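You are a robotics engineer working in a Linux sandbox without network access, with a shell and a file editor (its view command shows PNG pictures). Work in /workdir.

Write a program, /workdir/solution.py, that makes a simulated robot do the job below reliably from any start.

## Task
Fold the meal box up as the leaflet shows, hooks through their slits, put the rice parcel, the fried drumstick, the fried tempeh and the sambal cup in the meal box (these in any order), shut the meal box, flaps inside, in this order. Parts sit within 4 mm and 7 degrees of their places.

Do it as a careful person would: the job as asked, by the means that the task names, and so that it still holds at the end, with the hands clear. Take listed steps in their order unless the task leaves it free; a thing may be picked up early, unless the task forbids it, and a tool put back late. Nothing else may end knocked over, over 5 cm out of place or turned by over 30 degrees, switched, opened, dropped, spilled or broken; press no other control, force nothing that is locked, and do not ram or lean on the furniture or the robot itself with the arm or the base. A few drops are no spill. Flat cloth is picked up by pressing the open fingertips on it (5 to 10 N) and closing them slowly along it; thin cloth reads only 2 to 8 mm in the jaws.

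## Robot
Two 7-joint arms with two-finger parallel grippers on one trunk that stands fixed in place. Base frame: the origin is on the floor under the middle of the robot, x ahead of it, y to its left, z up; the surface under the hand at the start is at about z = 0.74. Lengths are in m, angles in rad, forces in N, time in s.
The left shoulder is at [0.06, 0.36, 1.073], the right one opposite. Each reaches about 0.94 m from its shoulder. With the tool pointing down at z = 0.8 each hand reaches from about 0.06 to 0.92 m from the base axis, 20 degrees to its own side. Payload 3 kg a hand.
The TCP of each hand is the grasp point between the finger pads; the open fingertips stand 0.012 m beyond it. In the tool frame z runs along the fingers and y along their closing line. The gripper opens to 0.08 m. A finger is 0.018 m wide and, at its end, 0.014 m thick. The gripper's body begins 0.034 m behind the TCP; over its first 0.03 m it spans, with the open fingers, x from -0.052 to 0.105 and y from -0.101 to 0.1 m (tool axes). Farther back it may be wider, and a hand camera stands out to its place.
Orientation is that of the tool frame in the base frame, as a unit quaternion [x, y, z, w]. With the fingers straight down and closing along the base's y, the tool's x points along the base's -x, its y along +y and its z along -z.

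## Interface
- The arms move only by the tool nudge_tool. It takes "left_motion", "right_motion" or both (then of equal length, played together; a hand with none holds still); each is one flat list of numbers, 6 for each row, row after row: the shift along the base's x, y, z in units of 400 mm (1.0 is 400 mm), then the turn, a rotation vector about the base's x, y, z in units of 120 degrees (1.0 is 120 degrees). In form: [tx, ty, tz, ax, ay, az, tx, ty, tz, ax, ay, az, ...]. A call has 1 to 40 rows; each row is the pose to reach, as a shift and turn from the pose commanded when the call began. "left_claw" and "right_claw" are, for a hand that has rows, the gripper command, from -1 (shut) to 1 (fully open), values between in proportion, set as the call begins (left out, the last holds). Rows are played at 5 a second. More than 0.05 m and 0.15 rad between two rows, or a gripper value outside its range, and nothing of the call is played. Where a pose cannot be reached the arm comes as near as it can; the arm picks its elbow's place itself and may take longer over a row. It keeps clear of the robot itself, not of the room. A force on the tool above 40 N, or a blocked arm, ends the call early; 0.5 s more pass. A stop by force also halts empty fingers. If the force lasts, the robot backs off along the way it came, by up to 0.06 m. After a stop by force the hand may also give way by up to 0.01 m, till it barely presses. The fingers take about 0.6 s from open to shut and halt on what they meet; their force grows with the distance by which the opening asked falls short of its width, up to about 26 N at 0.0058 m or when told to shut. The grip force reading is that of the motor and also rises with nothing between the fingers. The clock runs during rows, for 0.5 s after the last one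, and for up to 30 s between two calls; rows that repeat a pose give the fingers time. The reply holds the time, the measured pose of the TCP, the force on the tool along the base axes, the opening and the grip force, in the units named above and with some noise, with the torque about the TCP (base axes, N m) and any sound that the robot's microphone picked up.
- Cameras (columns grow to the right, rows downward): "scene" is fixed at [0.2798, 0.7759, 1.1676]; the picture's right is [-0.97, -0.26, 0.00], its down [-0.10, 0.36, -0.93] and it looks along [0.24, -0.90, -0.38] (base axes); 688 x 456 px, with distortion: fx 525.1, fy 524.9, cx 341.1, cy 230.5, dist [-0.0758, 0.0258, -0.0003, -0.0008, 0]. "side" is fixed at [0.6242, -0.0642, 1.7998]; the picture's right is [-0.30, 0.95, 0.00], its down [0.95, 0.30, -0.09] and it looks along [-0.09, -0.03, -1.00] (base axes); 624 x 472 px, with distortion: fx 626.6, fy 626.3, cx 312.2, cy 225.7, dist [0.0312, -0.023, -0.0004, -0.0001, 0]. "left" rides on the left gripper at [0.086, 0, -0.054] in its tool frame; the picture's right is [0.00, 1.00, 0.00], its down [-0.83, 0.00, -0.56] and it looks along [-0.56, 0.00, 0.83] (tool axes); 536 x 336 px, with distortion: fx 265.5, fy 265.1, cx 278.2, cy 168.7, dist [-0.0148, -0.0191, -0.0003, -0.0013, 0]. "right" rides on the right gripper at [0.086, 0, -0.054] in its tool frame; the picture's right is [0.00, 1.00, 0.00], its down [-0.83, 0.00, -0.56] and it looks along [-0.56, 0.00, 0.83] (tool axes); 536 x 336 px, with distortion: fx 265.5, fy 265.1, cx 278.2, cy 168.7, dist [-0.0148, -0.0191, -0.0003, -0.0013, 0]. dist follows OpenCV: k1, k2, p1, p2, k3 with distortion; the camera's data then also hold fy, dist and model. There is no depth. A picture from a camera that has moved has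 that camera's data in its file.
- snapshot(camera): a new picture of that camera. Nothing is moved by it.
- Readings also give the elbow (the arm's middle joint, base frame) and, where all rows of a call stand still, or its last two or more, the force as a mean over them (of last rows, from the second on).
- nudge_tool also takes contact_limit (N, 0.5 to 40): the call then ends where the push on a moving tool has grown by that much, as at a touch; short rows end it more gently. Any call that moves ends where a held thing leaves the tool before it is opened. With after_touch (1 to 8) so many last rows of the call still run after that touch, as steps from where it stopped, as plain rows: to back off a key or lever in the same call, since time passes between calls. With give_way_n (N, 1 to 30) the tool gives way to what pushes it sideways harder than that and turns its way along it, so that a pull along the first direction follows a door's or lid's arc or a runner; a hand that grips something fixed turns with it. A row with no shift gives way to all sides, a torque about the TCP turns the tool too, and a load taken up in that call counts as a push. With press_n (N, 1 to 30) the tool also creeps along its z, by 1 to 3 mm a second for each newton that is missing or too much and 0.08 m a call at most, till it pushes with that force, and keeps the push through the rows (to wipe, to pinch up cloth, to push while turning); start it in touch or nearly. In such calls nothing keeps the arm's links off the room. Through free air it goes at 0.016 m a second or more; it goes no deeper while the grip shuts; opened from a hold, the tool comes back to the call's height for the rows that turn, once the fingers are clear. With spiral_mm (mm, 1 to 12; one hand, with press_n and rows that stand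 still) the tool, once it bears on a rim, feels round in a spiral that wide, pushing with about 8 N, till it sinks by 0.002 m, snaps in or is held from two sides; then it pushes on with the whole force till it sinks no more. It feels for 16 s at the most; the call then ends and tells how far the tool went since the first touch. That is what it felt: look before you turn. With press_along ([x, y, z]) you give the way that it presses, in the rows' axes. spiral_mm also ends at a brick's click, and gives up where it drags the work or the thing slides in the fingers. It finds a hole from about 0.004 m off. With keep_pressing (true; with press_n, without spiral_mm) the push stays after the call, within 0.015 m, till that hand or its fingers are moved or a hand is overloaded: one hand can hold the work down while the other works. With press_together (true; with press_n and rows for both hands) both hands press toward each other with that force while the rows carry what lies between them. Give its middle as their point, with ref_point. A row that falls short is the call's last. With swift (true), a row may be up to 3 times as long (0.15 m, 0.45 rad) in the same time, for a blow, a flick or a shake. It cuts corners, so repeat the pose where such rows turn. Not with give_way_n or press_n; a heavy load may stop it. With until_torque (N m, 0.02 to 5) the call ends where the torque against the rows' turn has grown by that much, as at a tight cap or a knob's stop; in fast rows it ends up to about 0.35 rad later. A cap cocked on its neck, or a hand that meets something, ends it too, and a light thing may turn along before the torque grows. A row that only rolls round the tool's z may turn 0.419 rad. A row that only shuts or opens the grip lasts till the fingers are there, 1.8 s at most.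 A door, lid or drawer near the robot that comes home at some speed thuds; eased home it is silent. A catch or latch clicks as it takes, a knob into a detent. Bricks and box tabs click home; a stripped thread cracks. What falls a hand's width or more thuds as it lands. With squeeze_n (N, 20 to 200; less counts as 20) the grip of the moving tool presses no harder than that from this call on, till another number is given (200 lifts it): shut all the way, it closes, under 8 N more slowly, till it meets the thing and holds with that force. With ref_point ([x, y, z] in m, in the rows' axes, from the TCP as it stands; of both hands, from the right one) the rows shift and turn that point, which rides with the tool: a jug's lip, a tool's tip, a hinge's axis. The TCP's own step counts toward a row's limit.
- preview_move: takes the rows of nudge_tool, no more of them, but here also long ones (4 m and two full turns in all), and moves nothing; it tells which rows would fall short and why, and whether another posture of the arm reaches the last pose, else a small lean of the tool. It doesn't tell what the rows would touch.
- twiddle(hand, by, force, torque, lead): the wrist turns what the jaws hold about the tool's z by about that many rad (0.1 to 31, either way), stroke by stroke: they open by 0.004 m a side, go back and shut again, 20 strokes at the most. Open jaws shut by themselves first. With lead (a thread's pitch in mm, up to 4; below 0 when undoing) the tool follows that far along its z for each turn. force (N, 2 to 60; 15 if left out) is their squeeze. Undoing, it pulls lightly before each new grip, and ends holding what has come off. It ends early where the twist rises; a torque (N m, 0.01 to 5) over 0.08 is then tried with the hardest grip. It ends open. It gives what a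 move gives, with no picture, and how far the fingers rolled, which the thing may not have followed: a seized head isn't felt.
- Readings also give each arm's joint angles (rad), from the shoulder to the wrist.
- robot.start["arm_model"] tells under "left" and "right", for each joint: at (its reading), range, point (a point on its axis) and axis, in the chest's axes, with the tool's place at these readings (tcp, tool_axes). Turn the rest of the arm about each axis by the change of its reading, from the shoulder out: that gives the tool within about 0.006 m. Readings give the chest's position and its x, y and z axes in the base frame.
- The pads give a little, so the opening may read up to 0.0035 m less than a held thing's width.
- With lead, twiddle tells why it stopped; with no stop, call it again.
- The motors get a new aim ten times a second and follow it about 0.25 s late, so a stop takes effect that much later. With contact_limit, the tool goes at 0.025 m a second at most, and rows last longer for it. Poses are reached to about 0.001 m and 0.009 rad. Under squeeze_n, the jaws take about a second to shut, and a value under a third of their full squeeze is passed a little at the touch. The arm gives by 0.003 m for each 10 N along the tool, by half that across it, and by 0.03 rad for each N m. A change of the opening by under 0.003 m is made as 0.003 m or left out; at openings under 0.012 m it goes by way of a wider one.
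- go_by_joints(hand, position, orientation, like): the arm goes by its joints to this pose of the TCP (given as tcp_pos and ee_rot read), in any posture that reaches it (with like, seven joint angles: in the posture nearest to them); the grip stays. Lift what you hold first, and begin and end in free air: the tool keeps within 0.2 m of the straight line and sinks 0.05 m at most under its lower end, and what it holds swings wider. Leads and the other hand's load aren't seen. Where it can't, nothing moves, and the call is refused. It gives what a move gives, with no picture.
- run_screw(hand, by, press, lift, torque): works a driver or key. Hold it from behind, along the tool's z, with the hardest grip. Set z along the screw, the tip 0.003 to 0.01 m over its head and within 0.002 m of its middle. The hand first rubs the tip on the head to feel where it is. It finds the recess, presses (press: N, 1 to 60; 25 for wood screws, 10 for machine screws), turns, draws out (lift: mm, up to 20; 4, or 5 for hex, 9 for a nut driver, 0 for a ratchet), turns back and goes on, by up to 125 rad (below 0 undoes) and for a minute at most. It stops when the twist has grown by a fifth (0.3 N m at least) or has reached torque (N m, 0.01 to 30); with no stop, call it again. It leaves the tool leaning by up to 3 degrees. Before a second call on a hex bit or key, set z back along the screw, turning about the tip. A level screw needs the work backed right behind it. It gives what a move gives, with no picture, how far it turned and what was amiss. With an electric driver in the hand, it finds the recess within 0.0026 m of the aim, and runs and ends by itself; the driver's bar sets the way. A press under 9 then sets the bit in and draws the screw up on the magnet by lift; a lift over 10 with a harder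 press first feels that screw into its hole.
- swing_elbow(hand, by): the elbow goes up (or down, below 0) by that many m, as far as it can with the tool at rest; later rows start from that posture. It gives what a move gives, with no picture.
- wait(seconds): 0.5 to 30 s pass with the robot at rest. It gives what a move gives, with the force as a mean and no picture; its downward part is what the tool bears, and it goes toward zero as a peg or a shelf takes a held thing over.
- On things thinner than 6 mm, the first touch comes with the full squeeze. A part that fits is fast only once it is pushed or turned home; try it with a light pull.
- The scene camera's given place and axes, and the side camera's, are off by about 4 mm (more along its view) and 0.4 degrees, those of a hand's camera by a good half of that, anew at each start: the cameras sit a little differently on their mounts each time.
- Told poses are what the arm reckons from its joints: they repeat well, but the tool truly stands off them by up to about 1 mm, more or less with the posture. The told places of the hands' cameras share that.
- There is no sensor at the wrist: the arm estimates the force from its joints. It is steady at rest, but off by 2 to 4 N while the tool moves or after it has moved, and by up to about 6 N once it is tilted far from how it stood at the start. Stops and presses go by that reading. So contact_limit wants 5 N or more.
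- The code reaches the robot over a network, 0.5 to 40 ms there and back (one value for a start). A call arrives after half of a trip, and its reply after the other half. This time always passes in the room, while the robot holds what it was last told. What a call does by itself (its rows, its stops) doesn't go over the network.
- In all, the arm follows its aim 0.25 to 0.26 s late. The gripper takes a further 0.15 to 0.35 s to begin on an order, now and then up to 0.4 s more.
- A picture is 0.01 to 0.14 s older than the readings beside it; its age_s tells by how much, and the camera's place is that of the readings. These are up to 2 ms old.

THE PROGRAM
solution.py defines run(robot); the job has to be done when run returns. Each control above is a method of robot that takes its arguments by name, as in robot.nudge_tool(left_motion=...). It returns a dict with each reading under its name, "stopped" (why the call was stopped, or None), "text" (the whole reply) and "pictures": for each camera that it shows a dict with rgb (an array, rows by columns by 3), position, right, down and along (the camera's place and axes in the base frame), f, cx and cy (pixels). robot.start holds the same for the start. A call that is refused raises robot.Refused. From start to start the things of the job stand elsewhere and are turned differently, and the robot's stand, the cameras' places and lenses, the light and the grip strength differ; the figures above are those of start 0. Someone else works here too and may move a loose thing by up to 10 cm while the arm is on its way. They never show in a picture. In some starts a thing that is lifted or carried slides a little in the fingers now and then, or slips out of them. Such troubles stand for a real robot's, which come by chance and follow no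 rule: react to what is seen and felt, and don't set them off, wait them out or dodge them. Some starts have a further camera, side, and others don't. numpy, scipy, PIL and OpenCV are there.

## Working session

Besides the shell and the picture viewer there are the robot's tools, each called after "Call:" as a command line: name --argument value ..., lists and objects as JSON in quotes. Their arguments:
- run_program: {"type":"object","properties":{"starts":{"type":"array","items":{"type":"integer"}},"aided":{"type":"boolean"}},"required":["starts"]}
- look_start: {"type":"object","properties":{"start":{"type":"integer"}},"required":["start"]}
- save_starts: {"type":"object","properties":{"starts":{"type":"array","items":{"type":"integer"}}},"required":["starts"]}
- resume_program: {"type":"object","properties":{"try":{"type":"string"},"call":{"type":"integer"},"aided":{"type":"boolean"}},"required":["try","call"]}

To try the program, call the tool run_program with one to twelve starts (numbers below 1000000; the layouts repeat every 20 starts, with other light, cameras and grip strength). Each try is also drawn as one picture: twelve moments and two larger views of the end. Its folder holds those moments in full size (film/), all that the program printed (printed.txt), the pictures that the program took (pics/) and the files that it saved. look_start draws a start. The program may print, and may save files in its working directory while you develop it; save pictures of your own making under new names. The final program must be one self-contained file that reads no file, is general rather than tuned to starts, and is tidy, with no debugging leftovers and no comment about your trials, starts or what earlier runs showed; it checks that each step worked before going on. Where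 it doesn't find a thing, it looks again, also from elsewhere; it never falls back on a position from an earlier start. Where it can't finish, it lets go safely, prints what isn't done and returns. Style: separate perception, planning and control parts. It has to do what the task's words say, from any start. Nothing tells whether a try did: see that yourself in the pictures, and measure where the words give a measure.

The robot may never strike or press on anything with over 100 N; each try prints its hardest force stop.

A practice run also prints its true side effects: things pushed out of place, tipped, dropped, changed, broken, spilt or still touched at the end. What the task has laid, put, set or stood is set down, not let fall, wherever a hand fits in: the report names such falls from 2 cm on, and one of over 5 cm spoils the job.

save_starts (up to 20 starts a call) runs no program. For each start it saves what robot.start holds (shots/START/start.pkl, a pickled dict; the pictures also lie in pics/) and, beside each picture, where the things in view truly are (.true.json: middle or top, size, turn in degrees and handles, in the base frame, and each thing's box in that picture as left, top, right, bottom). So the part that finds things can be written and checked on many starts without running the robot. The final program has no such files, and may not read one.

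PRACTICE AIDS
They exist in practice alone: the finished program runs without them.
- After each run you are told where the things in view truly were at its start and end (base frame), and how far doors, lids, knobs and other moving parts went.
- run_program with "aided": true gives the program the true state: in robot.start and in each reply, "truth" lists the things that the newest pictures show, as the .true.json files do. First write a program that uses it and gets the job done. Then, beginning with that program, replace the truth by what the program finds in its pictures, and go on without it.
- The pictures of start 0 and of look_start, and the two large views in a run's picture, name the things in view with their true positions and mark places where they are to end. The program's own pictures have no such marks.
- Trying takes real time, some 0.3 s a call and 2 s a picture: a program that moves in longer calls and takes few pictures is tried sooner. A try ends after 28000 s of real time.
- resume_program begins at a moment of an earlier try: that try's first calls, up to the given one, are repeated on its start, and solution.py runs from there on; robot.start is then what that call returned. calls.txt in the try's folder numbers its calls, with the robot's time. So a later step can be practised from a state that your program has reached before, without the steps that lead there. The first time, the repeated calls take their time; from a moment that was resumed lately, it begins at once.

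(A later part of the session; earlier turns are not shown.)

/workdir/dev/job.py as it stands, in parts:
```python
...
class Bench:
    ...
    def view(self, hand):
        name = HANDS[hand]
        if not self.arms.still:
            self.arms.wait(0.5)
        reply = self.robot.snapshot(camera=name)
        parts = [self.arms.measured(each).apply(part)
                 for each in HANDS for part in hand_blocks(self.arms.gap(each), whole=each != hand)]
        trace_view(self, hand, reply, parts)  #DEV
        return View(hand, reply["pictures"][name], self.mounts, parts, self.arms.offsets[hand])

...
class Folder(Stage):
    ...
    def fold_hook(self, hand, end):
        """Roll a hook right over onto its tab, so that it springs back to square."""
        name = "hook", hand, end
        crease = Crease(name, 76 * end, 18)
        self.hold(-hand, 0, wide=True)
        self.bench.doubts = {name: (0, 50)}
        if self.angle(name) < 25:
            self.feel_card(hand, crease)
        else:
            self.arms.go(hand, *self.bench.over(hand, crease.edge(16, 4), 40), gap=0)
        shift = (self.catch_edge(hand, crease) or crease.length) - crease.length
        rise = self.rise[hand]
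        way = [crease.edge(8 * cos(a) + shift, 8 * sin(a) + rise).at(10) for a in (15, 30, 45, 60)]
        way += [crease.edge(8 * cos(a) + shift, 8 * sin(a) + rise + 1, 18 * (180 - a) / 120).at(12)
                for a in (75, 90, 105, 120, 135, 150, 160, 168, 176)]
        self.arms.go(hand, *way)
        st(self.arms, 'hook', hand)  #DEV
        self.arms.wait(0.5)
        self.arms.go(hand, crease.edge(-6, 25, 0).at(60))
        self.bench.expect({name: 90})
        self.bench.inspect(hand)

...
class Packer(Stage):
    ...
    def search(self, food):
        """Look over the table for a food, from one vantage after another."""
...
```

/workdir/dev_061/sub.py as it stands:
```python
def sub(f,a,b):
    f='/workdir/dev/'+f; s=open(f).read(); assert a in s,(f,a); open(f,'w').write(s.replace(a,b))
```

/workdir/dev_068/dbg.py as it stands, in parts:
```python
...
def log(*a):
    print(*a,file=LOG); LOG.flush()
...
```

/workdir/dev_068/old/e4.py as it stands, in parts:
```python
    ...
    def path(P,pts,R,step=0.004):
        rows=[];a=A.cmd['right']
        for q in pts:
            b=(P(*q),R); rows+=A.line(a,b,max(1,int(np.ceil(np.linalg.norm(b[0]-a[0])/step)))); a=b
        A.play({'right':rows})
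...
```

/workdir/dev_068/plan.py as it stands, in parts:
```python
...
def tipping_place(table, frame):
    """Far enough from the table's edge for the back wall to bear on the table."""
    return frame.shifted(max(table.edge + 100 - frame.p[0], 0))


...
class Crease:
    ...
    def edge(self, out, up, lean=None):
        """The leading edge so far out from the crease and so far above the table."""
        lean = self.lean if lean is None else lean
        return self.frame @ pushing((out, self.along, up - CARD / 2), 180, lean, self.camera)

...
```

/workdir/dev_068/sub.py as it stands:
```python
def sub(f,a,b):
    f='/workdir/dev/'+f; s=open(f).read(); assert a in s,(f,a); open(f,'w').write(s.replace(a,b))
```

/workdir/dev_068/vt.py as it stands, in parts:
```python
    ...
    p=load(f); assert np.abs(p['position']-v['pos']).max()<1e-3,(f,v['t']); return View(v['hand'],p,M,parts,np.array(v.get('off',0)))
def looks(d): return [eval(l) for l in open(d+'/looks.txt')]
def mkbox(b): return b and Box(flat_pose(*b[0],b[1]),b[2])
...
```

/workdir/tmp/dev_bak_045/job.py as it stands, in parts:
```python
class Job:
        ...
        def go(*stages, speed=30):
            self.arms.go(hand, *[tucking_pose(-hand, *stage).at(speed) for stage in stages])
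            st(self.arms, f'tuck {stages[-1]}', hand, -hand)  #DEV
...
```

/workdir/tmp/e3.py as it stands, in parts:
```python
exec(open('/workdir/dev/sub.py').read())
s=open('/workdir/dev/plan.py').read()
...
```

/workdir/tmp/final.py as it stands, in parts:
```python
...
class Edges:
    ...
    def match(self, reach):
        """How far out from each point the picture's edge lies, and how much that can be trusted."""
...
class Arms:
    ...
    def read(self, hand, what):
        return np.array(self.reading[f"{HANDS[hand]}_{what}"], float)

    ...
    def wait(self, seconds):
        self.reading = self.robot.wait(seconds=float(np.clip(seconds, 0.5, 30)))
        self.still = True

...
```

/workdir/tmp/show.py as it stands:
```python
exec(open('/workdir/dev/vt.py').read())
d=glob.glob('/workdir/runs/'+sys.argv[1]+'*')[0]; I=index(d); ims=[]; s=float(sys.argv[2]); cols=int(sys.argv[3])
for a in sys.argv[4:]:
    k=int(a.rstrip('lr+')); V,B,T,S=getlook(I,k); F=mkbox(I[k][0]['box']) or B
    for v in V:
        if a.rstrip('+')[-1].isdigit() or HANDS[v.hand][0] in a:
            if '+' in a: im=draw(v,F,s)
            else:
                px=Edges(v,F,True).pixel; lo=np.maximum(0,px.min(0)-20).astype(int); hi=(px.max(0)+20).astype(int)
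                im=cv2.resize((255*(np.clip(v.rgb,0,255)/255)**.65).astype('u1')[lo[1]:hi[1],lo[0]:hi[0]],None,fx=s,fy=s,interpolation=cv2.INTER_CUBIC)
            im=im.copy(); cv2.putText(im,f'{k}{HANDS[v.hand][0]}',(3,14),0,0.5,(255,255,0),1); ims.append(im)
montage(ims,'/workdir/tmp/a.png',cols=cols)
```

```bash
cd /workdir
cat > dev/E <<'E'
#!/usr/bin/env python3
"""E n : retries and out-of-the-ordinary end angles of the last n runs"""
import sys,glob,re,os,time
print(time.strftime('%H:%M'))
for d in sorted(glob.glob('/workdir/runs/*'))[-int((sys.argv+[1])[1]):]:
    if not os.path.exists(d+'/log.txt'): continue
    o=[]; w=0
    for l in open(d+'/log.txt'):
        if l.startswith('=='): task=l.split()[1]
        if 'RETRY' in l: o.append('R'+task)
        if l.startswith('SETBACK'): o.append(f'S{task}')
        m=re.match(r'LOOK(\d+).* err\[(.*?)\] (\S+)',l)
        if m and int(task)>2: w=max(w,*[abs(float(x)) for x in m[2].split()])
        if l.startswith('END'): o+=[f'{k}={v}' for k,v in re.findall(r'(\w+)=([-\d.]+)',l) if abs(float(v)-90)>3.7]
    print(d.split('/')[-1],*o,'worst',w)
E
chmod +x dev/E; dev/E 12; for r in 226 231; do grep -A12 "bend the back" runs/069_start$r/log.txt | grep -B5 -A9 "SETBACK" | cut -c1-150; done; python3 - <<'E'
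import glob,re
import numpy as np
for d in sorted(glob.glob('runs/069_*')):
    L=open(d+'/log.txt').read().split('\n'); S={}; task=''; o=''
    for l in L:
        if l.startswith('=='): task=l
        if not l.startswith('LOOK'): S.update(re.findall(r'(\w+)=([-\d.]+)',l))
        if 'bend the back' in task:
            h='BRH' if 'left' in task else 'BLH'
            if l.startswith(('prised','loose','tab')):
                m=re.search(r'[lr]\[(.*?)\] F\[(.*?)\]',l); F=np.array(m[2].split(),float)
                o+=f" {l[0]}:{np.linalg.norm(F):.0f}N {float(S.get(h[:2]+'T',0)):.0f}/{float(S[h]):.0f}"
    print(d[-3:],o)
E
```

```text
22:34
069_start221 worst 3.6
069_start225 TF=86.2 FRH=94.4 worst 2.7
069_start226 S12 R12 TF=85.2 worst 1.9
069_start229 worst 2.1
069_start230 R9 worst 1.6
069_start231 S1 S1 S8 R8 worst 2.2
069_start234 worst 1.8
069_start235 R10 worst 2.4
069_start236 R6 FRH=95 LWG=94.2 worst 2.2
069_start237 worst 2.3
069_start238 TF=86.3 worst 2.2
069_start255 R10 R13 worst 2.6
== 10 fold the back left hook 288.5
caught up 1.1 aim 1.1 du -1.4 294.6 l[2.6 0.2 0.4] F[ 6. -0.  2.] | [ 0. -0.  1.] 0 t0 
--
== 12 bend the back left tab 328.3
   !! stopped in row 6 (left hand): the force on the tool passed its limit at 40 N (the readings are from after the stop); the commanded pose is now t
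SETBACK a move was stopped in row 6 (left hand): the force on the tool passed its limit at 40 N (the readings are from after the stop); the commanded 
LOOK33 350.5 lr [ 474.  -108.9] 91.6 a0.80 err[-1.9  1. ] -0.2 BRT=3/0
LOOK35 357.8 lr [ 475.3 -107.9] 91.7 a0.82 err[-0.9 -0.3] -0.0 BRT=-0/0
== 12 bend the back left tab RETRY 357.8
LOOK36 366.5 l [ 475.2 -107.5] 91.6 a0.85 err[-0.5 -0.2] -0.2 
caught up 1.1 aim 1.1 du -1.4 371.7 l[ 2.6  0.2 -0.2] F[10. -1.  3.] | [ 0. -1.  1.] 0 t0 BRH=136.6 RWG=32.4
prised 373.8 l[0.2 0.7 0.1] F[3. 0. 1.] | [ 0. -1.  1.] 0 t0 BRH=92.7 BRT=53.6
loose 374.7 l[-0.4  0.4  0.5] F[-1. -1.  1.] | [ 0. -1.  1.] 0 t0 BRT=22.7
tab 378.1 l[-0.1 -0.1  0.2] F[-0. -1.  3.] | [ 0. -1.  1.] 0 t0 BRT=123.3
LOOK37 382.5 l [ 475.5 -107.4] 91.7 a0.84 err[-0.4  0.5] -0.1 BRT=60/61
== 8 bend the back right tab 302.2
   !! stopped in row 5 (right hand): the force on the tool passed its limit at 40 N (the readings are from after the stop); the commanded pose is now 
SETBACK a move was stopped in row 5 (right hand): the force on the tool passed its limit at 40 N (the readings are from after the stop); the commanded
LOOK33 325.7 lr [ 459.9 -125.7] 89.0 a0.80 err[ 0.3 -0.9] 0.1 LID=4/0 BLT=6/0
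LOOK35 333.0 lr [ 459.7 -125.7] 89.1 a0.78 err[ 0.3 -0.7] 0.2 BLT=0/0
== 8 bend the back right tab RETRY 333.0
LOOK36 341.7 r [ 459.5 -126.2] 89.2 a0.81 err[-0.2 -0.5] 0.3 
caught up 0.5 aim 0.5 du -0.7 346.9 r[-3.3  0.3 -0.1] F[-11.  -1.  -2.] | [-1.  1.  1.] -0 t0 BLH=154.4 LID=0.3 LWG=35.3 RWG=1.4
prised 349.0 r[-1.4  0.3  1.5] F[-6. -1.  7.] | [-1.  1.  1.] -0 t0 BLH=92.8 BLT=51.3
loose 350.1 r[ 0.1  0.4 -0.4] F[ 1.  1. -0.] | [-1.  1.  1.] -0 t0 BLT=21.2
tab 353.4 r[ 0.   0.1 -0.6] F[ 0. -1.  1.] | [-1.  1.  1.] -0 t0 BLT=125
LOOK37 360.6 r [ 459.3 -126.5] 89.0 a0.79 err[ 0.5 -0.3] 0.1 BLT=62/62
221  p:10N 50/106 l:2N 21/92 t:2N 123/92 p:1N 53/93 l:1N 22/93 t:2N 120/93
225  p:8N 53/93 l:0N 22/93 t:2N 127/93 p:9N 51/93 l:2N 22/93 t:2N 124/93
226  p:3N 54/91 l:2N 23/91 t:2N 123/91 p:3N 54/93 l:2N 23/93 t:3N 123/93
229  p:10N 51/93 l:1N 21/93 t:2N 123/93 p:6N 52/93 l:4N 22/93 t:2N 124/93
230  p:3N 54/92 l:2N 23/92 t:2N 124/92 p:9N 50/93 l:2N 21/93 t:2N 125/93
231  p:9N 51/93 l:1N 21/93 t:1N 125/93 p:9N 51/102 l:1N 21/93 t:1N 122/93
234  p:3N 56/93 l:2N 24/93 t:1N 126/93 p:10N 51/93 l:2N 22/93 t:1N 124/93
235  p:8N 51/95 l:2N 21/93 t:2N 123/93 p:1N 54/92 l:1N 25/92 t:2N 123/92
236  p:9N 52/93 l:1N 22/93 t:1N 124/93 p:7N 54/92 l:2N 23/92 t:2N 125/92
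237  p:1N 54/93 l:1N 23/93 t:1N 126/93 p:8N 53/93 l:3N 22/93 t:2N 124/93
238  p:12N 51/93 l:2N 21/93 t:2N 122/93 p:2N 54/93 l:2N 23/93 t:2N 124/93
255  p:1N 53/93 l:2N 23/93 t:1N 123/93 p:4N 54/93 l:2N 23/93 t:1N 123/93
```

```bash
cd /workdir && awk '$2>326 && $2<338' runs/069_start226/calls.txt | cut -c1-160; awk '$2>300 && $2<312' runs/069_start231/calls.txt | cut -c1-160; grep -A32 "^== 13" runs/069_start255/log.txt | head -40 | cut -c1-170; for r in 230:9 235:10 236:6 255:10; do echo $r; grep -A5 "^== ${r#*:} " runs/069_start${r%:*}/log.txt | cut -c1-150; done
```

```text
185 327.3 s nudge_tool
186 328.3 s wait
187 328.3 s snapshot
188 330.4 s nudge_tool
189 331.9 s nudge_tool
190 333.6 s nudge_tool
191 336.0 s nudge_tool
192 336.7 s nudge_tool
162 300.1 s go_by_joints
163 301.2 s go_by_joints
164 302.2 s wait
165 302.2 s snapshot
166 304.4 s nudge_tool
167 305.9 s nudge_tool
168 306.7 s nudge_tool
169 309.8 s nudge_tool
170 310.9 s nudge_tool
== 13 hook in the four corners 383.2
LOOK34 390.3 l [ 536.8 -143.7] 93.3 a0.84 err[ 0.2 -0.8] -0.1 
caught up 1.4 aim 1.4 du -2.6 399.1 l[ 0.3 -1.4  0.8] F[ 1. -3. -1.] | [-0.  1.  1.] -0 t0 FRH=92.8
caught up 1.4 aim 0.6 du -2.5 401.4 l[ 0.1 -1.5  1.2] F[-0. -2. -1.] | [-0.  1.  1.] -0 t0 
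caught up 1.4 aim 0.6 du -2.9 404.0 l[ 0.9 -3.1  1.5] F[-0. -6. -1.] | [-0.  1.  1.] 1 t0 
caught up 1.4 aim -0.1 du -2.9 406.7 l[ 1.1 -3.1  1.1] F[-1. -5. -2.] | [-0.  1.  1.] 1 t0 
prised 409.6 l[ 0.6 -2.1  1.6] F[ 1. -5. -1.] | [-0.  2.  1.] 1 t0 FW=42.5
   !! heard: click
pressed 417.0 l[ 2.8 -1.4  0.2] F[ 7. -3. -2.] r[ 0.2 -1.2  8.8] F[-0.  4. 25.] | [-0.  1.  1.] 1 t0 FRT=90.7 FW=89
off 418.3 | [-0.  1.  1.] 1 t0 
LOOK36 425.2 lr [ 536.6 -144.2] 93.4 a0.78 err[-0.3 -1.6] -0.2 FRT=85/91 FW=87/89
== 13 hook in the four corners 425.2
LOOK37 434.1 r [ 536.8 -145.2] 93.5 a0.72 err[-0.2 -0.8] 0.2 
   !! heard: click
pressed 442.3 r[-2.7 -0.4  0.5] F[-6. -2.  0.] l[-0.9 -1.   9.1] F[ 5.  3. 21.] | [0. 1. 1.] 0 t0 BRT=60.6 FLT=90.7
off 443.6 | [0. 1. 1.] 0 t0 
LOOK39 449.9 lr [ 537.1 -144.6] 93.5 a0.80 err[ 0.4 -1.1] -0.0 FRT=84/90 FW=87/89 FLT=85/91
== 13 hook in the four corners 449.9
pinched 1.40 458.6 l[-0.1  0.1 -0.2] F[ 1. -0. -2.] | [-0.  2.  2.] -1 t1 
tipped 464.3 l[-0.4  2.6  0.7] F[1. 3. 1.] | [-2. 75. 38.] -3 t59 RW=92.6
pressed 468.8 r[-1.3 -0.1  0.7] F[-3.  1.  1.] l[0.3 1.5 0.1] F[4. 4. 0.] | [ 0. 75. 37.] -3 t59 
tipped 471.6 l[-0.3  0.7  0.4] F[2. 4. 0.] | [-1. 75. 37.] -3 t58 RW=93.3
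pressed 475.9 r[-0.6 -0.4  0.4] F[-3. -1.  0.] l[0.4 0.9 0.1] F[3. 3. 0.] | [ 0. 75. 36.] -3 t58 FRH=92.1
tipped 478.9 l[-0.4  0.9  0.5] F[0. 2. 1.] | [-1. 75. 37.] -3 t58 
pressed 483.1 r[-0.8 -0.3  0.4] F[-3. -1.  0.] l[0.5 0.8 0.3] F[3. 3. 0.] | [ 0. 75. 37.] -3 t58 
LOOK41 500.7 lr [ 529.6 -146.5] 93.7 a0.82 err[ 0.5 -0.6] -0.3 LID=-1/-2 BW=-1/-1 FRT=84/90 BLT=60/60 FLT=85/90
== 13 hook in the four corners 500.7
pinched 1.30 509.3 l[-0.1  0.6 -0.6] F[-1.  2. -1.] | [-0.  2.  2.] 0 t0 BW=-1.3 RW=90.5
tipped 515.1 l[-0.4  2.   2.6] F[0. 2. 7.] | [-2. 61. 59.] 0 t90 BW=89.8 RW=89.8
   !! heard: click
pressed 519.1 r[-1.8 -0.5  0.3] F[-5. -0. -1.] l[1.1 1.2 2.3] F[3. 2. 5.] | [ 0. 61. 59.] -1 t90 BLT=90.6 RW=90.8
LOOK43 537.2 lr [ 535.8 -146.8] 93.2 a0.75 err[ 0.1 -0.8] -0.1 LID=-3/-1 BW=91/90 FRT=86/90 BLT=88/91 FLT=87/90
== 13 hook in the four corners RETRY 537.2
LOOK45 540.0 lr [ 535.8 -146.8] 93.2 a0.74 err[ 0.2 -0.8] -0.2 FRT=87/90 BLT=88/91 FLT=87/90
   !! heard: click
squeeze 0 546.8 l[ 0.3  0.6 -0.2] F[1. 1. 0.] r[0.1 0.1 0.1] F[-1. -0.  1.] | [-1. -1.  1.] -1 t0 BRT=88.1
squeeze 4 547.7 l[ 3.3 -0.6 -0.4] F[6. 1. 1.] r[-3.3 -0.6  0.7] F[-8. -0.  1.] | [-1. -1.  1.] -1 t0 BRT=90.7
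off 549.1 | [-1. -0.  1.] -1 t0 
LOOK47 551.8 lr [ 537.3 -147.4] 92.2 a0.71 err[ 0.6 -1.3] 0.0 BRT=88/91 FRT=86/90 BLT=88/91 FLT=87/90
== 14 square the left wall 551.8
230:9
== 9 fold the front left hook 234.6
LOOK24 247.4 l [566.  -72.8] 87.9 a0.82 err[ 0.2 -0. ] 0.1 
caught up 0.3 aim 0.3 du -0.9 254.4 l[ 3.1 -0.4  0.2] F[ 7. -0.  2.] | [-0. -1.  1.] 0 t0 BLT=61 FLH=92.6
hook 258.2 l[-0.   1.1  0.5] F[ 0. -1.  2.] | [-0. -2.  1.] 0 t0 FRH=3
LOOK25 263.6 l [567.3 -72.6] 87.8 a0.80 err[0.4 0.7] 0.0 FRH=2/4
== 9 fold the front left hook RETRY 263.6
caught up 0.5 aim 0.5 du -1.3 269.7 l[ 2.7 -1.2  0.1] F[ 7. -0.  3.] | [-0. -1.  1.] 0 t0 FRH=-0
hook 273.4 l[-0.2 -0.7  1. ] F[ 0. -2.  3.] | [-0. -1.  1.] 0 t0 FRH=172
LOOK26 279.2 l [567.6 -72.8] 87.8 a0.81 err[0.2 0.4] 0.0 FRH=89/94
== 10 fold the back left hook 279.2
caught up 0.4 aim 0.4 du -0.6 285.3 l[ 3.4 -0.2  0.1] F[9. 1. 3.] | [-0. -0.  1.] 0 t0 
235:10
== 10 fold the back left hook 323.2
caught up 0.3 aim 0.3 du -1.3 329.4 l[ 2.7 -0.3  0. ] F[9. 3. 4.] | [-1.  0.  1.] -0 t0 
hook 333.9 l[ 0.3  0.4 -0.1] F[-1.  0.  0.] | [-1.  0.  1.] -0 t0 
LOOK29 339.8 l [ 545.2 -147.9] 91.6 a0.85 err[ 1.1 -0.2] 0.5 BRH=-0/0
== 10 fold the back left hook RETRY 339.8
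caught up 0.3 aim 0.3 du -1.2 346.0 l[ 2.8 -0.6  0. ] F[7. 1. 3.] | [-1.  0.  1.] -1 t0 
hook 349.7 l[-0.5 -0.2  0.8] F[-1.  0.  3.] | [-2.  0.  1.] 0 t0 BRH=172
LOOK30 354.5 l [ 545.  -148.2] 91.7 a0.86 err[ 1.8 -0.1] -0.1 BRH=90/93
== 11 crease the left wing 354.5
LOOK31 360.7 l [ 544.2 -148.2] 91.7 a0.85 err[ 0.8 -0.2] -0.1 
236:6
== 6 fold the back right hook 166.5
caught up 0.7 aim 0.7 du -1.0 172.5 r[-3.  -0.5  0. ] F[-7.  0.  2.] | [ 1. -0.  1.] 0 t0 
hook 176.4 r[-0.1 -0.3  0.1] F[ 0. -0.  3.] | [ 1. -0.  1.] -1 t0 BLH=0.8
LOOK20 183.0 r [505.8 -84. ] 92.8 a0.77 err[-1.   0.2] 0.6 BLH=-2/1
== 6 fold the back right hook RETRY 183.0
caught up 0.9 aim 0.9 du -1.1 189.2 r[-2.9  0.5 -0.3] F[-9.  0.  2.] | [ 1. -0.  1.] -1 t0 BLH=-0.1
hook 192.9 r[-0.1  0.3  0.9] F[-1.  1.  8.] | [ 1. -0.  1.] -1 t0 BLH=172
LOOK21 198.7 r [506.1 -84.1] 92.7 a0.77 err[-1.1 -0.1] 0.5 BLH=89/94
== 7 crease the right wing 198.7
LOOK22 204.8 r [505.5 -83.8] 92.7 a0.82 err[-0.8  0.5] 0.5 
255:10
== 10 fold the back left hook 318.1
caught up 1.0 aim 1.0 du -1.4 324.2 l[ 2.6 -0.7  0. ] F[6. 0. 0.] | [-0.  1.  1.] -0 t0 
hook 328.1 l[-0.3 -0.6 -0.2] F[ 1.  2. -2.] | [-0.  1.  1.] -0 t0 BRH=0.8
LOOK29 332.8 l [ 536.9 -143.3] 93.2 a0.85 err[ 0.6 -0.9] -0.2 BRH=12/1
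== 10 fold the back left hook RETRY 332.8
caught up 0.9 aim 0.9 du -1.6 338.9 l[ 2.4 -0.7 -0.4] F[ 7.  1. -1.] | [-1.  1.  1.] -0 t0 BRH=-0.1
hook 342.6 l[ 0.  -0.7  1. ] F[2. 1. 3.] | [-1.  1.  1.] -0 t0 BRH=172
LOOK30 348.3 l [ 537.2 -143.6] 93.3 a0.86 err[ 0.3 -1.2] -0.0 BRH=89/93
== 11 crease the left wing 348.3
LOOK31 354.4 l [ 536.6 -143.7] 93.2 a0.86 err[ 0.3 -0.6] -0.1 
```

```bash
cd /workdir && for d in runs/06[0189]_*; do echo -n "${d: -3} "; grep -m1 "^goal" $d/log.txt | awk '{printf "%s %s ", $2, $3$4}'; grep -m1 "^tipped" $d/log.txt | sed 's/tipped [0-9.]* //' | cut -c1-70; done; python3 tmp/show.py 069_start255 0.6 2 40 41 2>&1 | tail -1; ls runs/069_start255/film | head -20
```

```text
145 440 [555.0. r[-0.1  0.1 -0.3] F[-1. -5.  4.] | [ 1. 61. 59.] 1 t91 BW=90.5
152 438 [558.50. r[-0.1  0.1  0. ] F[ 1. -2.  1.] | [-0. 60. 59.] -0 t91 BW=90.5
155 440 [510. 160 342 [472.0. l[-0.2 -0.2  1.6] F[ 1. -2.  4.] | [-1. 59. 59.] 0 t91 BW=90.5
164 344 [474.0. r[ 0.3  0.1 -0.3] F[-1. -3.  3.] | [ 2. 59. 60.] 0 t91 BW=90.1 LID=0.9
167 342 [472.0. r[0.4 0.3 0.1] F[-3.  2.  5.] | [ 2. 60. 59.] 1 t91 BW=90.6
169 342 [472.0. l[-0.   0.5  0.3] F[ 1. -2.  1.] | [-1. 61. 59.] -0 t90 BW=90.2
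170 444 [559.-75. l[-0.4 -0.5  1.6] F[ 2. -1.  5.] | [-2. 59. 59.] -0 t90 BW=90.4
171 344 [474. l[0.3 0.3 0.2] F[-0. -4.  2.] | [-0. 59. 59.] 0 t90 BW=90.1
173 390 [520. l[-0.4 -0.6  1.5] F[ 1. -3.  5.] | [-1. 58. 59.] -0 t91 BW=90.5
175 436 [506. 179 394 [519.-30. l[-0.4 -0.3  0.5] F[ 1. -1.  4.] | [-1. 59. 59.] 0 t91 BW=90.5 RW=90.1
181 344 [474.0. l[-0.3 -0.2  0.7] F[ 3. -1.  6.] | [-1. 59. 59.] -0 t91 BW=90.5
183 342 [472.0. l[-0.1  0.   0.8] F[4. 1. 4.] | [-0. 59. 59.] 0 t91 BW=90.5
185 444 [559.0. r[ 0.9 -0.5  0.4] F[-1. -0. -0.] | [-0. 59. 60.] 1 t90 BW=89.6
186 344 [474. l[ 0.2 -0.2  2.2] F[ 1. -0.  6.] | [-1. 59. 59.] -0 t91 BW=90.5
188 442 [557.0. r[0.1 0.2 0.2] F[-0. -0. -0.] | [ 1. 60. 59.] -0 t91 BW=90.2
189 340 [470.0. l[-0.  -0.5  1.1] F[-0. -1.  2.] | [-1. 60. 59.] -1 t91 BW=90.5
191 344 [474. l[-0.6 -0.3  0.2] F[-0.  2.  1.] | [-2. 61. 60.] 0 t91 BW=90.5 RW=90.1
194 388 [508.-10. l[ 0.2 -0.1  2. ] F[ 0. -1.  8.] | [-0. 59. 60.] -0 t91 BW=90.5
195 436 [536. l[-0.4 -0.   1.6] F[1. 1. 5.] | [-1. 60. 59.] -1 t89 BW=89.1
196 392 [522.-85. l[-0.8 -0.6  1.5] F[ 2. -4.  7.] | [-1. 59. 60.] 0 t91 BW=90.5
197 442 [557.0. r[-0.3 -0.2  1.1] F[ 0. -1.  2.] | [ 0. 59. 59.] -0 t91 BW=90.5
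198 394 [519.0. r[-0.4  0.1  0.2] F[ 3. -1.  4.] | [ 1. 60. 60.] -0 t91 BW=89.9
200 346 [476.0. l[-0.8 -1.1  1.4] F[ 1. -4.  7.] | [-1. 58. 59.] -1 t91 BW=90.5
202 442 [557.0. r[0.2 0.1 1.5] F[-4.  0.  3.] | [ 2. 59. 59.] 0 t90 BW=90.4
203 338 [468.0. r[ 0.1 -0.2  0.8] F[-1. -1.  2.] | [ 0. 59. 59.] 1 t91 BW=90.5
204 340 [470.0. l[-0.3 -0.7  1.9] F[-1. -6. 10.] | [-1. 58. 59.] 0 t91 BW=90.5 LID=0.8
206 342 [472. l[ 0.2 -0.4  0.4] F[1. 2. 2.] | [-1. 59. 59.] 0 t91 BW=90.5
207 342 [472.0. l[-0.1 -0.7  1.6] F[1. 1. 7.] | [-2. 61. 59.] -1 t91 BW=90.6
208 442 [557.0. r[0.5 0.3 0.3] F[1. 0. 0.] | [ 2. 60. 60.] -0 t91 BW=90.5
210 442 [547.-65. l[-1.  -0.1  1.2] F[ 1. -1.  3.] | [-1. 57. 59.] -0 t90 BW=90
212 440 [555.50. r[0.3 0.7 2.2] F[ 1. -1.  6.] | [ 1. 60. 59.] -0 t91 BW=90.5
213 386 [516. l[-0.3 -0.2  0.6] F[ 1. -2. -0.] | [-3. 59. 59.] 0 t91 BW=90.5
215 436 [536. l[-0.1 -0.3  0.3] F[ 2. -0.  1.] | [ 0. 60. 59.] 0 t91 BW=90.5
219 392 [517.-15. l[-0.3 -0.1  0.8] F[2. 1. 6.] | [-0. 60. 59.] 0 t91 BW=90.5
221 342 [472.0. r[-0.2 -0.2  0.5] F[ 1. -2.  4.] | [ 0. 60. 60.] -0 t90 BW=89.8
225 442 [557.0. r[-0.1  0.  -0.1] F[-1.  2.  2.] | [ 0. 60. 59.] 0 t90 BW=90.3
226 344 [474. l[-0.6 -0.4  2.8] F[ 1. -2.  7.] | [-1. 59. 60.] 0 t91 BW=90.6 LID=1 R
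229 342 [472.0. l[-0.2  0.1  1.1] F[-1. -3.  4.] | [-2. 59. 60.] -1 t91 BW=90.5 RW=90.
230 442 [557.-70. l[ 0.3 -0.7  0.7] F[-0. -1.  6.] | [-1. 59. 59.] -0 t91 BW=90.5
231 340 [460. l[-0.3 -0.2  2.1] F[ 1. -2.  6.] | [-1. 59. 60.] -0 t91 BW=90.5
234 396 [511.-10. l[-0.  -0.1  0.8] F[-1.  1.  0.] | [-1. 60. 59.] -0 t91 BW=90.5
235 438 [538. l[-0.1 -0.1  1.7] F[2. 0. 4.] | [-1. 57. 59.] 0 t90 BW=90.4 RW=89.8
236 392 [507.-80. l[-0.5  0.2  0.6] F[-3. -1.  0.] | [-3. 59. 60.] 0 t91 BW=89.7 LID=-0.
237 444 [559.0. l[-0.8  0.   0.6] F[2. 1. 3.] | [-1. 59. 59.] 0 t91 BW=90.4
238 394 [519.0. r[-0.  -0.6  0.6] F[-1. -1.  6.] | [ 1. 60. 60.] 1 t91 BW=90.5 LID=0.7
255 436 [536. l[-0.4  2.6  0.7] F[1. 3. 1.] | [-2. 75. 38.] -3 t59 RW=92.6
KeyError: 40
00_0s.png
01_48s.png
02_88s.png
03_131s.png
04_183s.png
05_258s.png
06_321s.png
07_448s.png
08_619s.png
09_766s.png
10_897s.png
11_965s.png
```

```bash
cd /workdir && for r in 068_start200 069_start225 069_start236; do grep -v LOOK runs/$r/log.txt | grep "FRH=\|^== 1[78]" | cut -c1-130; done;  grep -v LOOK runs/069_start236/log.txt | grep "LWG=" | cut -c1-130; grep -v LOOK runs/068_start213/log.txt | grep "RWG=" | cut -c1-130
```

```text
hook 256.8 l[0.2 0.1 0.9] F[-1. -0.  4.] | [-1. -2.  1.] -0 t0 FRH=172
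caught up 0.8 aim 0.8 du -0.9 330.1 l[ 0.6 -3.1  0.8] F[-0. -7. -1.] | [-0. -0.  1.] 1 t0 FRH=94.6
== 17 put the rice parcel in the box 477.5
== 18 put the fried tempeh in the box 542.4
END 839.5 LID=91 TF=86.6 RW=89.6 RWG=92.6 BW=88.9 BRT=89.6 BRH=92.4 FRT=89.6 FRH=94.5 LW=89.6 LWG=92.5 FW=89.7 BLT=89.5 BLH=92.2 F
hook 271.9 l[-0.6  0.1  1.2] F[-2. -0.  5.] | [-1. -1.  1.] -1 t0 FRH=172
caught up 0.5 aim 0.5 du -1.6 344.0 l[-0.1 -2.4  0.7] F[-0. -6. -1.] | [-1. -1.  1.] 0 t0 FRH=94.6
== 17 put the rice parcel in the box 504.4
== 18 put the fried tempeh in the box 569.9
END 879.5 LID=90.4 TF=86.2 RW=89.6 RWG=93 BW=88.9 BRT=89.6 BRH=92.3 FRT=89.5 FRH=94.4 LW=89.6 LWG=92.5 FW=88.9 BLT=89.7 BLH=92.7 F
hook 258.4 l[-0.1  0.5  1.1] F[0. 1. 4.] | [-0. -2.  1.] -0 t0 FRH=172
caught up -0.1 aim -0.1 du -0.7 332.8 l[ 1.5 -3.3  1.9] F[ -1. -10.  -1.] | [ 0. -1.  1.] 0 t0 FRH=95.1 FW=1.1
== 17 put the rice parcel in the box 482.9
== 18 put the fried tempeh in the box 543.5
END 839.5 LID=90.3 TF=87 RW=89.6 RWG=92.5 BW=88.8 BRT=89.7 BRH=92.2 FRT=89.6 FRH=95 LW=89.6 LWG=94.2 FW=89.5 BLT=89.6 BLH=92.4 FLT
top 212.7 r[-0.1  0.7 -0.7] F[-3. -0.  2.] | [ 1. -1.  1.] -1 t0 LID=-4.2 LWG=73.3
caught up 0.9 aim 0.9 du -1.0 221.2 r[-3.   0.1 -0.1] F[-10.  -2.   1.] | [ 1. -1.  1.] -1 t0 BLH=151.5 BRT=0.8 LID=-0.6 LWG=34.3
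slot 16.1 737.8 l[-0.4 -0.2 -0.2] F[-2. -0. -2.] r[0.6 0.1 0.1] F[ 2. -1.  1.] | [-1.  1.  1.] -0 t0 LWG=131.2
hem 2.1 36.1 739.4 l[-2.8  0.7 -0.4] F[-6. -1. -1.] r[2.1 0.  0.2] F[7. 0. 1.] | [2. 1. 1.] 2 t0 LWG=172
open 741.3 l[-0.1 -0.1  0.3] F[ 1. -0. -3.] r[ 0.2 -0.1  0.1] F[1. 0. 1.] | [-1.  1.  1.] 1 t0 LWG=94.3
END 839.5 LID=90.3 TF=87 RW=89.6 RWG=92.5 BW=88.8 BRT=89.7 BRH=92.2 FRT=89.6 FRH=95 LW=89.6 LWG=94.2 FW=89.5 BLT=89.6 BLH=92.4 FLT
top 263.4 r[-0.3 -0.2 -0.1] F[-3.  0.  5.] | [-0.  0.  1.] -1 t0 LWG=76.1 RWG=1.2
met 23.5 342.7 l[ 3.   0.1 -0.5] F[10.  1.  1.] | [-1.  1.  1.] 0 t0 BRH=93.1 RWG=0
top 347.1 l[-0.3 -0.   0.4] F[ 5.  2. -1.] | [-1.  1.  1.] 0 t0 RWG=76.9
caught up 0.1 aim 0.1 du -0.4 355.7 l[3.6 0.6 0.1] F[11.  1.  1.] | [-1.  0.  1.] 0 t0 BRH=148.5 BRT=0.8 RWG=36.1
slot 16.2 819.0 r[-0.2 -0.1  0.5] F[2. 3. 2.] l[-0.1 -0.3  0.1] F[-3. -0. -2.] | [-0.  1.  1.] 0 t0 FRT=89.8 RWG=135.9
hem 2.7 23.9 820.5 r[-0.2 -0.  -0.1] F[1. 1. 2.] l[ 0.1 -0.3  0.1] F[-2.  0. -2.] | [-0.  0.  1.] 0 t0 RWG=172
open 821.9 r[ 0.1 -0.   0. ] F[1. 3. 2.] l[ 0.2 -0.4  0.1] F[-2. -0. -2.] | [-0.  0.  1.] 0 t0 RWG=90
END 894.1 LID=90.5 TF=87 RW=89.6 RWG=89.8 BW=88.9 BRT=89.7 BRH=93 FRT=89.6 FRH=92.1 LW=89.6 LWG=92.4 FW=89.6 BLT=89.7 BLH=92.9 FLT
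```

```bash
cd /workdir && for d in runs/06[89]_*; do python3 - $d <<'E'
import sys,re
d=sys.argv[1]; L=open(d+'/log.txt').read().split('\n'); T=[float(l.split()[1]) for l in open(d+'/calls.txt') if l[0].isdigit() and 'snap' not in l]
end=dict(re.findall(r'(\w+)=([-\d.]+)',[l for l in L if l.startswith('END')][0])); o=''
for l in L:
    m=re.match(r'hook (\S+) .* (..H)=172',l)
    if m:
        i=min(range(len(T)),key=lambda k:abs(T[k]-float(m[1]))); o+=f' {m[2]} {T[i]-T[i-1]:.1f} {T[i+2]-T[i+1]:.1f} {end[m[2]]};'
if re.search(r' 9[4-9]',o) or d[-1]=='1': print(d[-3:],o)
E
done; awk '$1>250 && $1<263' runs/069_start236/joints.txt | cut -c1-70
```

```text
200  FLH 3.7 0.9 92; BLH 3.7 0.9 92.2; FRH 4.7 1.7 94.5; BRH 3.9 1.0 92.4;
221  FLH 3.7 0.9 92.3; BLH 4.0 0.9 92; FRH 4.1 0.9 92.6; BRH 4.0 1.1 92.8;
225  FLH 3.7 0.9 92.1; BLH 3.7 0.9 92.7; FRH 4.6 1.1 94.4; BRH 3.9 0.9 92.3;
231  FLH 3.7 0.9 92; BLH 3.7 1.0 92.4; FRH 4.0 0.9 92.4; BRH 3.7 1.0 92.7;
236  FLH 3.7 1.1 92.5; BLH 3.7 0.9 92.4; FRH 4.5 1.1 95; BRH 3.7 1.0 92.2;
250.7 [0.393, 0.747, 0.195, 1.829, -0.543, 0.833, -0.557] [0.3069, 0.2
251.6 [0.38, 0.73, 0.194, 1.855, -0.546, 0.824, -0.565] [0.3062, 0.245
253.9 [0.389, 0.747, 0.192, 1.831, -0.546, 0.834, -0.559] [0.308, 0.24
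258.4 [0.211, 0.724, 0.314, 1.962, -0.438, 0.524, -0.696] [0.317, 0.27
260.5 [0.183, 0.672, 0.34, 1.99, -0.414, 0.545, -0.717] [0.3079, 0.286
262.8 [-0.141, 0.084, 0.674, 2.391, 0.164, 0.597, -1.134] [0.1571, 0.3
```

```bash
cd /workdir && python3 - <<'E'
exec(open('dev/sub.py').read())
sub('job.py','''        self.arms.wait(0.5)
        self.arms.go(hand, crease.edge(-6''','''        self.arms.go(hand, crease.edge(-6''')
sub('plan.py','table.edge + 100 - frame.p[0]','table.edge + 115 - frame.p[0]')
import glob,re,numpy as np,collections
for d in sorted(glob.glob('runs/0[56]*')):
    if d<'runs/053': continue
    try: R=[eval(l,{'np':np}) for l in open(d+'/looks.txt')]
    except Exception as e: continue
    o=[]
    for r in R[1:]:
        if r.get('true'):
            e=np.linalg.norm(np.array(r['true'][0])-r['prior'][0])
            if e>12: o.append((round(r['views'][0]['t']),round(e)))
    C=collections.Counter(); 
    for l in open(d+'/log.txt'):
        if l.startswith('=='): task=l.split()[1]+l.split()[-1]; g=False
        if l.startswith('grasp'): g=True
        if l.startswith('  food') and not g: C[task]+=1
    x={k:v for k,v in C.items() if v!=4}
    if o or x: print(d[5:],o,x)
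E
```

```text
053_start12 [(34, 14), (751, 24)] {}
053_start2 [(788, 21)] {'16582.9': 6}
053_start6 [(753, 21)] {}
057_start120 [(700, 16), (756, 15)] {}
057_start121 [(509, 39), (518, 39), (529, 39), (542, 39), (550, 39), (560, 39), (573, 39), (582, 39), (593, 39), (606, 39), (615, 39), (626, 39), (638, 39), (646, 39), (655, 39), (667, 39), (675, 39), (685, 39)] {}
057_start123 [(690, 14), (747, 39)] {}
057_start127 [(737, 18)] {}
057_start128 [(727, 21), (799, 14), (822, 14)] {}
057_start129 [(706, 17)] {}
057_start130 [(49, 15), (734, 16)] {}
057_start131 [(45, 116), (74, 20), (807, 18)] {}
057_start133 [(41, 50), (807, 20), (865, 14)] {}
057_start135 [(548, 499), (567, 499), (577, 499), (587, 499), (602, 499), (612, 499), (622, 499), (635, 499), (643, 499), (653, 499), (666, 499), (676, 499), (686, 499), (700, 499), (709, 499), (719, 499)] {}
057_start139 [(762, 20)] {}
058_start120 [(742, 13)] {}
059_start141 [(781, 17)] {}
059_start142 [(832, 19)] {'16567.9': 6}
059_start143 [(807, 12)] {}
059_start146 [(819, 13)] {}
059_start148 [(828, 14)] {}
059_start152 [(35, 14), (803, 16)] {}
059_start154 [(836, 16)] {}
059_start156 [(858, 14)] {}
059_start157 [(862, 17)] {}
059_start158 [(803, 18)] {'16537.0': 6}
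060_start145 [(820, 14)] {}
060_start152 [(35, 14), (802, 16)] {}
060_start160 [(785, 17)] {}
060_start164 [(852, 17)] {}
060_start167 [(800, 17)] {}
060_start169 [(773, 16)] {}
060_start170 [(49, 16), (811, 16)] {}
060_start171 [(874, 17)] {}
060_start173 [(818, 16)] {}
060_start179 [(838, 15)] {}
061_start181 [] {'18662.9': 6}
061_start183 [(779, 15)] {}
061_start185 [(810, 14)] {}
061_start186 [(799, 17)] {}
061_start188 [(795, 14)] {}
061_start189 [(764, 16)] {}
061_start191 [(47, 110), (876, 16)] {}
061_start194 [(908, 15)] {}
061_start196 [(810, 13)] {}
061_start197 [(803, 13)] {}
061_start198 [] {'16542.5': 6}
068_start200 [(793, 16)] {}
068_start202 [(860, 17)] {'18587.6': 6}
068_start203 [(780, 13)] {}
068_start204 [(841, 17)] {}
068_start206 [(846, 15)] {}
068_start207 [(805, 15)] {}
068_start208 [(816, 16)] {}
068_start210 [(49, 15), (840, 14)] {}
068_start212 [(798, 15)] {}
068_start213 [(848, 14)] {}
068_start215 [(856, 16)] {}
068_start219 [(848, 18)] {}
069_start221 [(810, 13)] {}
069_start225 [(832, 13)] {'20717.1': 6}
069_start226 [(882, 16)] {}
069_start230 [(804, 14)] {}
069_start231 [(44, 109)] {}
069_start234 [(849, 18)] {}
069_start235 [(874, 16)] {}
069_start236 [(790, 14)] {}
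069_start237 [(811, 18)] {}
069_start238 [(828, 17)] {'18560.1': 7}
```

```bash
cd /workdir && for r in 068_start202:18 069_start225:20 069_start238:18 061_start181:18 061_start198:16; do echo $r; grep -A12 "^== ${r#*:} " runs/${r%:*}/log.txt | grep food | cut -c1-90 | head -7; done; head -22 runs/069_start231/log.txt | cut -c1-140; awk '$1<75' runs/069_start231/joints.txt | sed 's/^\([0-9.]*\) \[[^]]*\] \[[^]]*\]/\1/' | head -24
```

```text
068_start202:18
  food63 tempeh
  food63 tempeh
  food65 tempeh err[-11.3  -4.    0. ] -39 0.60t
  food65 tempeh
  food66 tempeh err[ 0.2 -1.1  0. ] 0 0.91t 0.54t
  food67 tempeh err[ 1.  -0.2  0. ] 0 0.95t
069_start225:20
  food85 al cup
  food85 al cup err[0. 0. 0.] 3 0.84t
  food86 al cup err[1.6 0.2 0. ] 3 0.97t
  food87 al cup err[1.6 0.1 0. ] 2 0.92t
  food88 al cup err[ 1.  -0.2  0. ] 2 0.97t
  food89 al cup err[1.1 0.3 0. ] 2 0.90t 0.90t
069_start238:18
  food60 tempeh err[1.6 8.9 0. ] 8 0.43t 0.42t
  food60 tempeh
  food62 tempeh err[107.1  28.9   0. ] -60 0.72t 0.67t
  food62 tempeh
  food63 tempeh err[-0.1 -0.2  0. ] 1 0.86t
  food64 tempeh err[0.9 0.9 0. ] 1 0.90t
  food65 tempeh err[1.4 0.9 0. ] 1 0.95t
061_start181:18
  food78 al cup
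  food78 al cup err[0. 0. 0.] -6 0.85t
  food79 al cup err[ 0.7 -0.9  0. ] -6 0.97t
  food80 al cup err[2.  0.2 0. ] 6 0.90t
  food81 al cup err[ 0.6 -0.9  0. ] 6 0.97t
  food82 al cup err[ 1.  -0.4  0. ] 6 0.90t 0.90t
061_start198:16
  food59 tempeh
  food59 tempeh
  food61 tempeh err[ 3.9 -1.3  0. ] 9 0.65t
  food61 tempeh
  food62 tempeh err[-0.4  0.1  0. ] -1 0.89t
  food63 tempeh err[0.4 0.7 0. ] 1 0.95t
== 0 find the blank and the table's edge 1.0
LOOK2 6.6 lr [ 544.  -186.3] -41.4 a0.80 err[-2.5  1.3] -0.2 
edge [(318, 0.62), (338, 1.0), (340, 1.0)]
goal 340 [ 460. -125.  740.]
== 1 slide the blank to the table's edge 6.6
LOOK3 13.7 r [ 541.7 -189.2] -41.1 a0.84 err[-2.3 -2.3] 0.2 
   !! stopped in row 32 (right hand): the force on the tool passed its limit at 40 N (the readings are from after the stop); the commanded p
SETBACK a move was stopped in row 32 (right hand): the force on the tool passed its limit at 40 N (the readings are from after the stop); th
LOOK5 43.7 lr [ 430.4 -198.9] -31.6 a0.88 err[-1.7 -2.1] -0.2 
== 1 slide the blank to the table's edge 43.7
LOOK6 50.5 r [ 429.8 -198.7] -31.2 a0.84 err[-2.4 -2.2] 0.1 
LOOK8 89.2 lr [ 458.1 -140. ] 65.2 a0.86 err[-1.7  1.3] -0.0 
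== 1 slide the blank to the table's edge 89.2
LOOK9 92.6 r [ 462.  -140.3] 65.3 a0.81 err[-0.4 -2.4] 0.1 
   !! stopped in row 19 (right hand): the force on the tool passed its limit at 40 N (the readings are from after the stop); the commanded p
SETBACK a move was stopped in row 19 (right hand): the force on the tool passed its limit at 40 N (the readings are from after the stop); th
LOOK11 111.4 lr [ 459.4 -134.1] 77.7 a0.88 err[-1.6  2.3] -0.2 
== 1 slide the blank to the table's edge 111.4
LOOK12 119.0 r [ 463.4 -134.4] 77.9 a0.75 err[-1.1 -1.6] -0.0 
LOOK14 129.1 lr [ 455.4 -125.5] 89.4 a0.87 err[-1.5  2.6] -0.1 
== 2 calibrate the cameras 129.1
LOOK18 148.8 llll [ 458.4 -123.7] 89.6 a0.81 err[ 0.3 -0.4] 0.0 
3.6 [-0.072, -0.876, 0.175, 2.576, 0.134, 1.436, 0.021] [-0.129, -0.332, 1.3381]
4.9 [-0.072, -0.876, 0.175, 2.576, 0.134, 1.436, 0.021] [-0.129, -0.332, 1.3381]
5.6 [-0.072, -0.876, 0.175, 2.576, 0.134, 1.436, 0.021] [-0.129, -0.332, 1.3381]
12.7 [-0.194, 0.326, 0.379, 2.142, -0.18, 0.707, 1.025] [0.237, -0.3641, 1.348]
16.5 [-0.094, 0.651, 0.248, 2.093, -0.358, 0.436, 1.15] [0.316, -0.3641, 1.2761]
25.0 [-0.045, 0.511, 0.208, 2.381, -0.389, 0.274, 1.232] [0.2859, -0.3531, 1.3092]
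31.8 [-0.103, 0.492, 0.251, 2.433, -0.475, 0.258, 1.126] [0.2811, -0.3621, 1.314]
32.5 [-0.103, 0.492, 0.251, 2.433, -0.476, 0.258, 1.126] [0.2811, -0.3621, 1.314]
34.8 [-0.279, -0.162, 0.51, 2.429, 0.106, 0.857, 0.698] [0.09, -0.3268, 1.3959]
35.8 [-0.279, -0.161, 0.508, 2.428, 0.105, 0.859, 0.7] [0.0909, -0.3269, 1.3958]
37.6 [0.159, -0.866, 0.01, 2.583, 0.003, 1.421, 0.166] [-0.1251, -0.3891, 1.341]
38.6 [0.161, -0.859, 0.009, 2.578, 0.009, 1.424, 0.164] [-0.1229, -0.3891, 1.3419]
39.6 [0.161, -0.86, 0.007, 2.578, 0.007, 1.424, 0.162] [-0.1229, -0.3891, 1.3419]
41.0 [-0.239, -0.904, 0.29, 2.569, 0.23, 1.459, -0.084] [-0.128, -0.29, 1.3311]
41.9 [-0.377, -0.941, 0.382, 2.564, 0.309, 1.489, -0.171] [-0.1242, -0.2539, 1.3212]
42.7 [-0.375, -0.941, 0.38, 2.564, 0.307, 1.489, -0.171] [-0.1242, -0.2539, 1.3212]
49.5 [-0.815, 0.133, 1.025, 2.496, -0.201, 0.586, 0.927] [0.1691, -0.3732, 1.381]
53.3 [-0.405, 0.567, 0.506, 2.388, -0.838, 0.358, 1.379] [0.2881, -0.4138, 1.3011]
61.8 [-0.394, 0.67, 0.625, 2.271, -0.935, 0.469, 0.866] [0.308, -0.411, 1.279]
70.3 [-0.298, 0.777, 0.712, 2.145, -0.984, 0.581, 0.55] [0.3301, -0.387, 1.2539]
```

```bash
cd /workdir && cat dev/vt.py; cat tmp/show.py; python3 dev/mk.py
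```

```text
import time,pickle
for f in('geo','see','plan','util'): exec(compile(open(f'/workdir/dev/{f}.py').read(),f'/workdir/dev/{f}.py','exec'))
np.set_printoptions(precision=1,suppress=True,linewidth=200)
CAM=Pose((86,0,-54),np.column_stack([(0,1,0),(-.829,0,-.559),(-.559,0,.829)]))
FLAT={n:0 for n in PANELS}
def mkview(p,hand,mounts,gap=80):
    told=Pose(1000*np.array(p['position']),np.column_stack([p[a] for a in('right','down','along')])); tcp=told@CAM.inverse()
    return View(hand,p,mounts,[tcp.apply(b) for b in hand_blocks(gap,False)],0)
def draw(v,box,s=2,crop=True):
    im=cv2.resize(np.clip(v.rgb*(0.6+0.6*v.clear[...,None]),0,255).astype('u1'),None,fx=s,fy=s,interpolation=cv2.INTER_CUBIC); e=Edges(v,box)
    for p,k in zip(e.pixel,e.support()): cv2.circle(im,tuple(np.round(((p+.5)*s-.5)*16).astype(int).tolist()),14,(0,255,0) if k>0 else (255,0,0),-1,cv2.LINE_AA,4)
    if crop and len(e.pixel):
        lo=np.maximum(0,(e.pixel.min(0)-25)*s).astype(int); hi=((e.pixel.max(0)+25)*s).astype(int); im=im[lo[1]:hi[1],lo[0]:hi[0]]
    return im
mkp=lambda t:Pose(t[0],np.array(t[1]))
def runpics(d): return {tuple(np.round(json.load(open(f))['position'],3)):f[:-5]+'.png' for f in glob.glob(d+'/pics/*t.json') if 'true' not in f}
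def handpics(d): return [f for f in sorted(glob.glob(d+'/pics/*t.png'),key=lambda f:int(os.path.basename(f).split('_')[0])) if not os.path.basename(f).startswith('000')]
def review(f,v,M):
    parts=[mkp(p).apply(b) for h,(p,g) in v['arms'].items() for b in hand_blocks(g,h!=v['hand'])]
    p=load(f); assert np.abs(p['position']-v['pos']).max()<1e-3,(f,v['t']); return View(v['hand'],p,M,parts,np.array(v.get('off',0)))
def looks(d): return [eval(l) for l in open(d+'/looks.txt')]
def mkbox(b): return b and Box(flat_pose(*b[0],b[1]),b[2])
trace_edge=trace_food=lambda *a:None
def index(d):
    "look number -> (record, picture files); the calibration's is negative"
    out={}; P=handpics(d); ns=[int(l.split()[0][4:]) for l in open(d+'/log.txt') if l.startswith('LOOK')]
    for n,r in zip(ns,looks(d)):
        out[n if len(r['views'])<4 else -n]=(r,P[n-len(r['views']):n])
    return out
def getlook(I,k):
    r,fs=I[k]; M={h:mkp(m) for h,m in r['mounts'].items()}
    return [review(f,v,M) for f,v in zip(fs,r['views'])],mkbox(r['prior']),mkbox(r.get('true')),r['scans']
def recal(I):
    k=[k for k in I if k<0][0]; V,B,T,S=getlook(I,k); M=V[0].mounts
    for h in M: M[h]=Pose()
    for _ in range(2): B=fit_box(V,B,mounts=M)
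    return V,B,T,M
exec(open('/workdir/dev/vt.py').read())
d=glob.glob('/workdir/runs/'+sys.argv[1]+'*')[0]; I=index(d); ims=[]; s=float(sys.argv[2]); cols=int(sys.argv[3])
for a in sys.argv[4:]:
    k=int(a.rstrip('lr+')); V,B,T,S=getlook(I,k); F=mkbox(I[k][0]['box']) or B
    for v in V:
        if a.rstrip('+')[-1].isdigit() or HANDS[v.hand][0] in a:
            if '+' in a: im=draw(v,F,s)
            else:
                px=Edges(v,F,True).pixel; lo=np.maximum(0,px.min(0)-20).astype(int); hi=(px.max(0)+20).astype(int)
                im=cv2.resize((255*(np.clip(v.rgb,0,255)/255)**.65).astype('u1')[lo[1]:hi[1],lo[0]:hi[0]],None,fx=s,fy=s,interpolation=cv2.INTER_CUBIC)
            im=im.copy(); cv2.putText(im,f'{k}{HANDS[v.hand][0]}',(3,14),0,0.5,(255,255,0),1); ims.append(im)
montage(ims,'/workdir/tmp/a.png',cols=cols)
```

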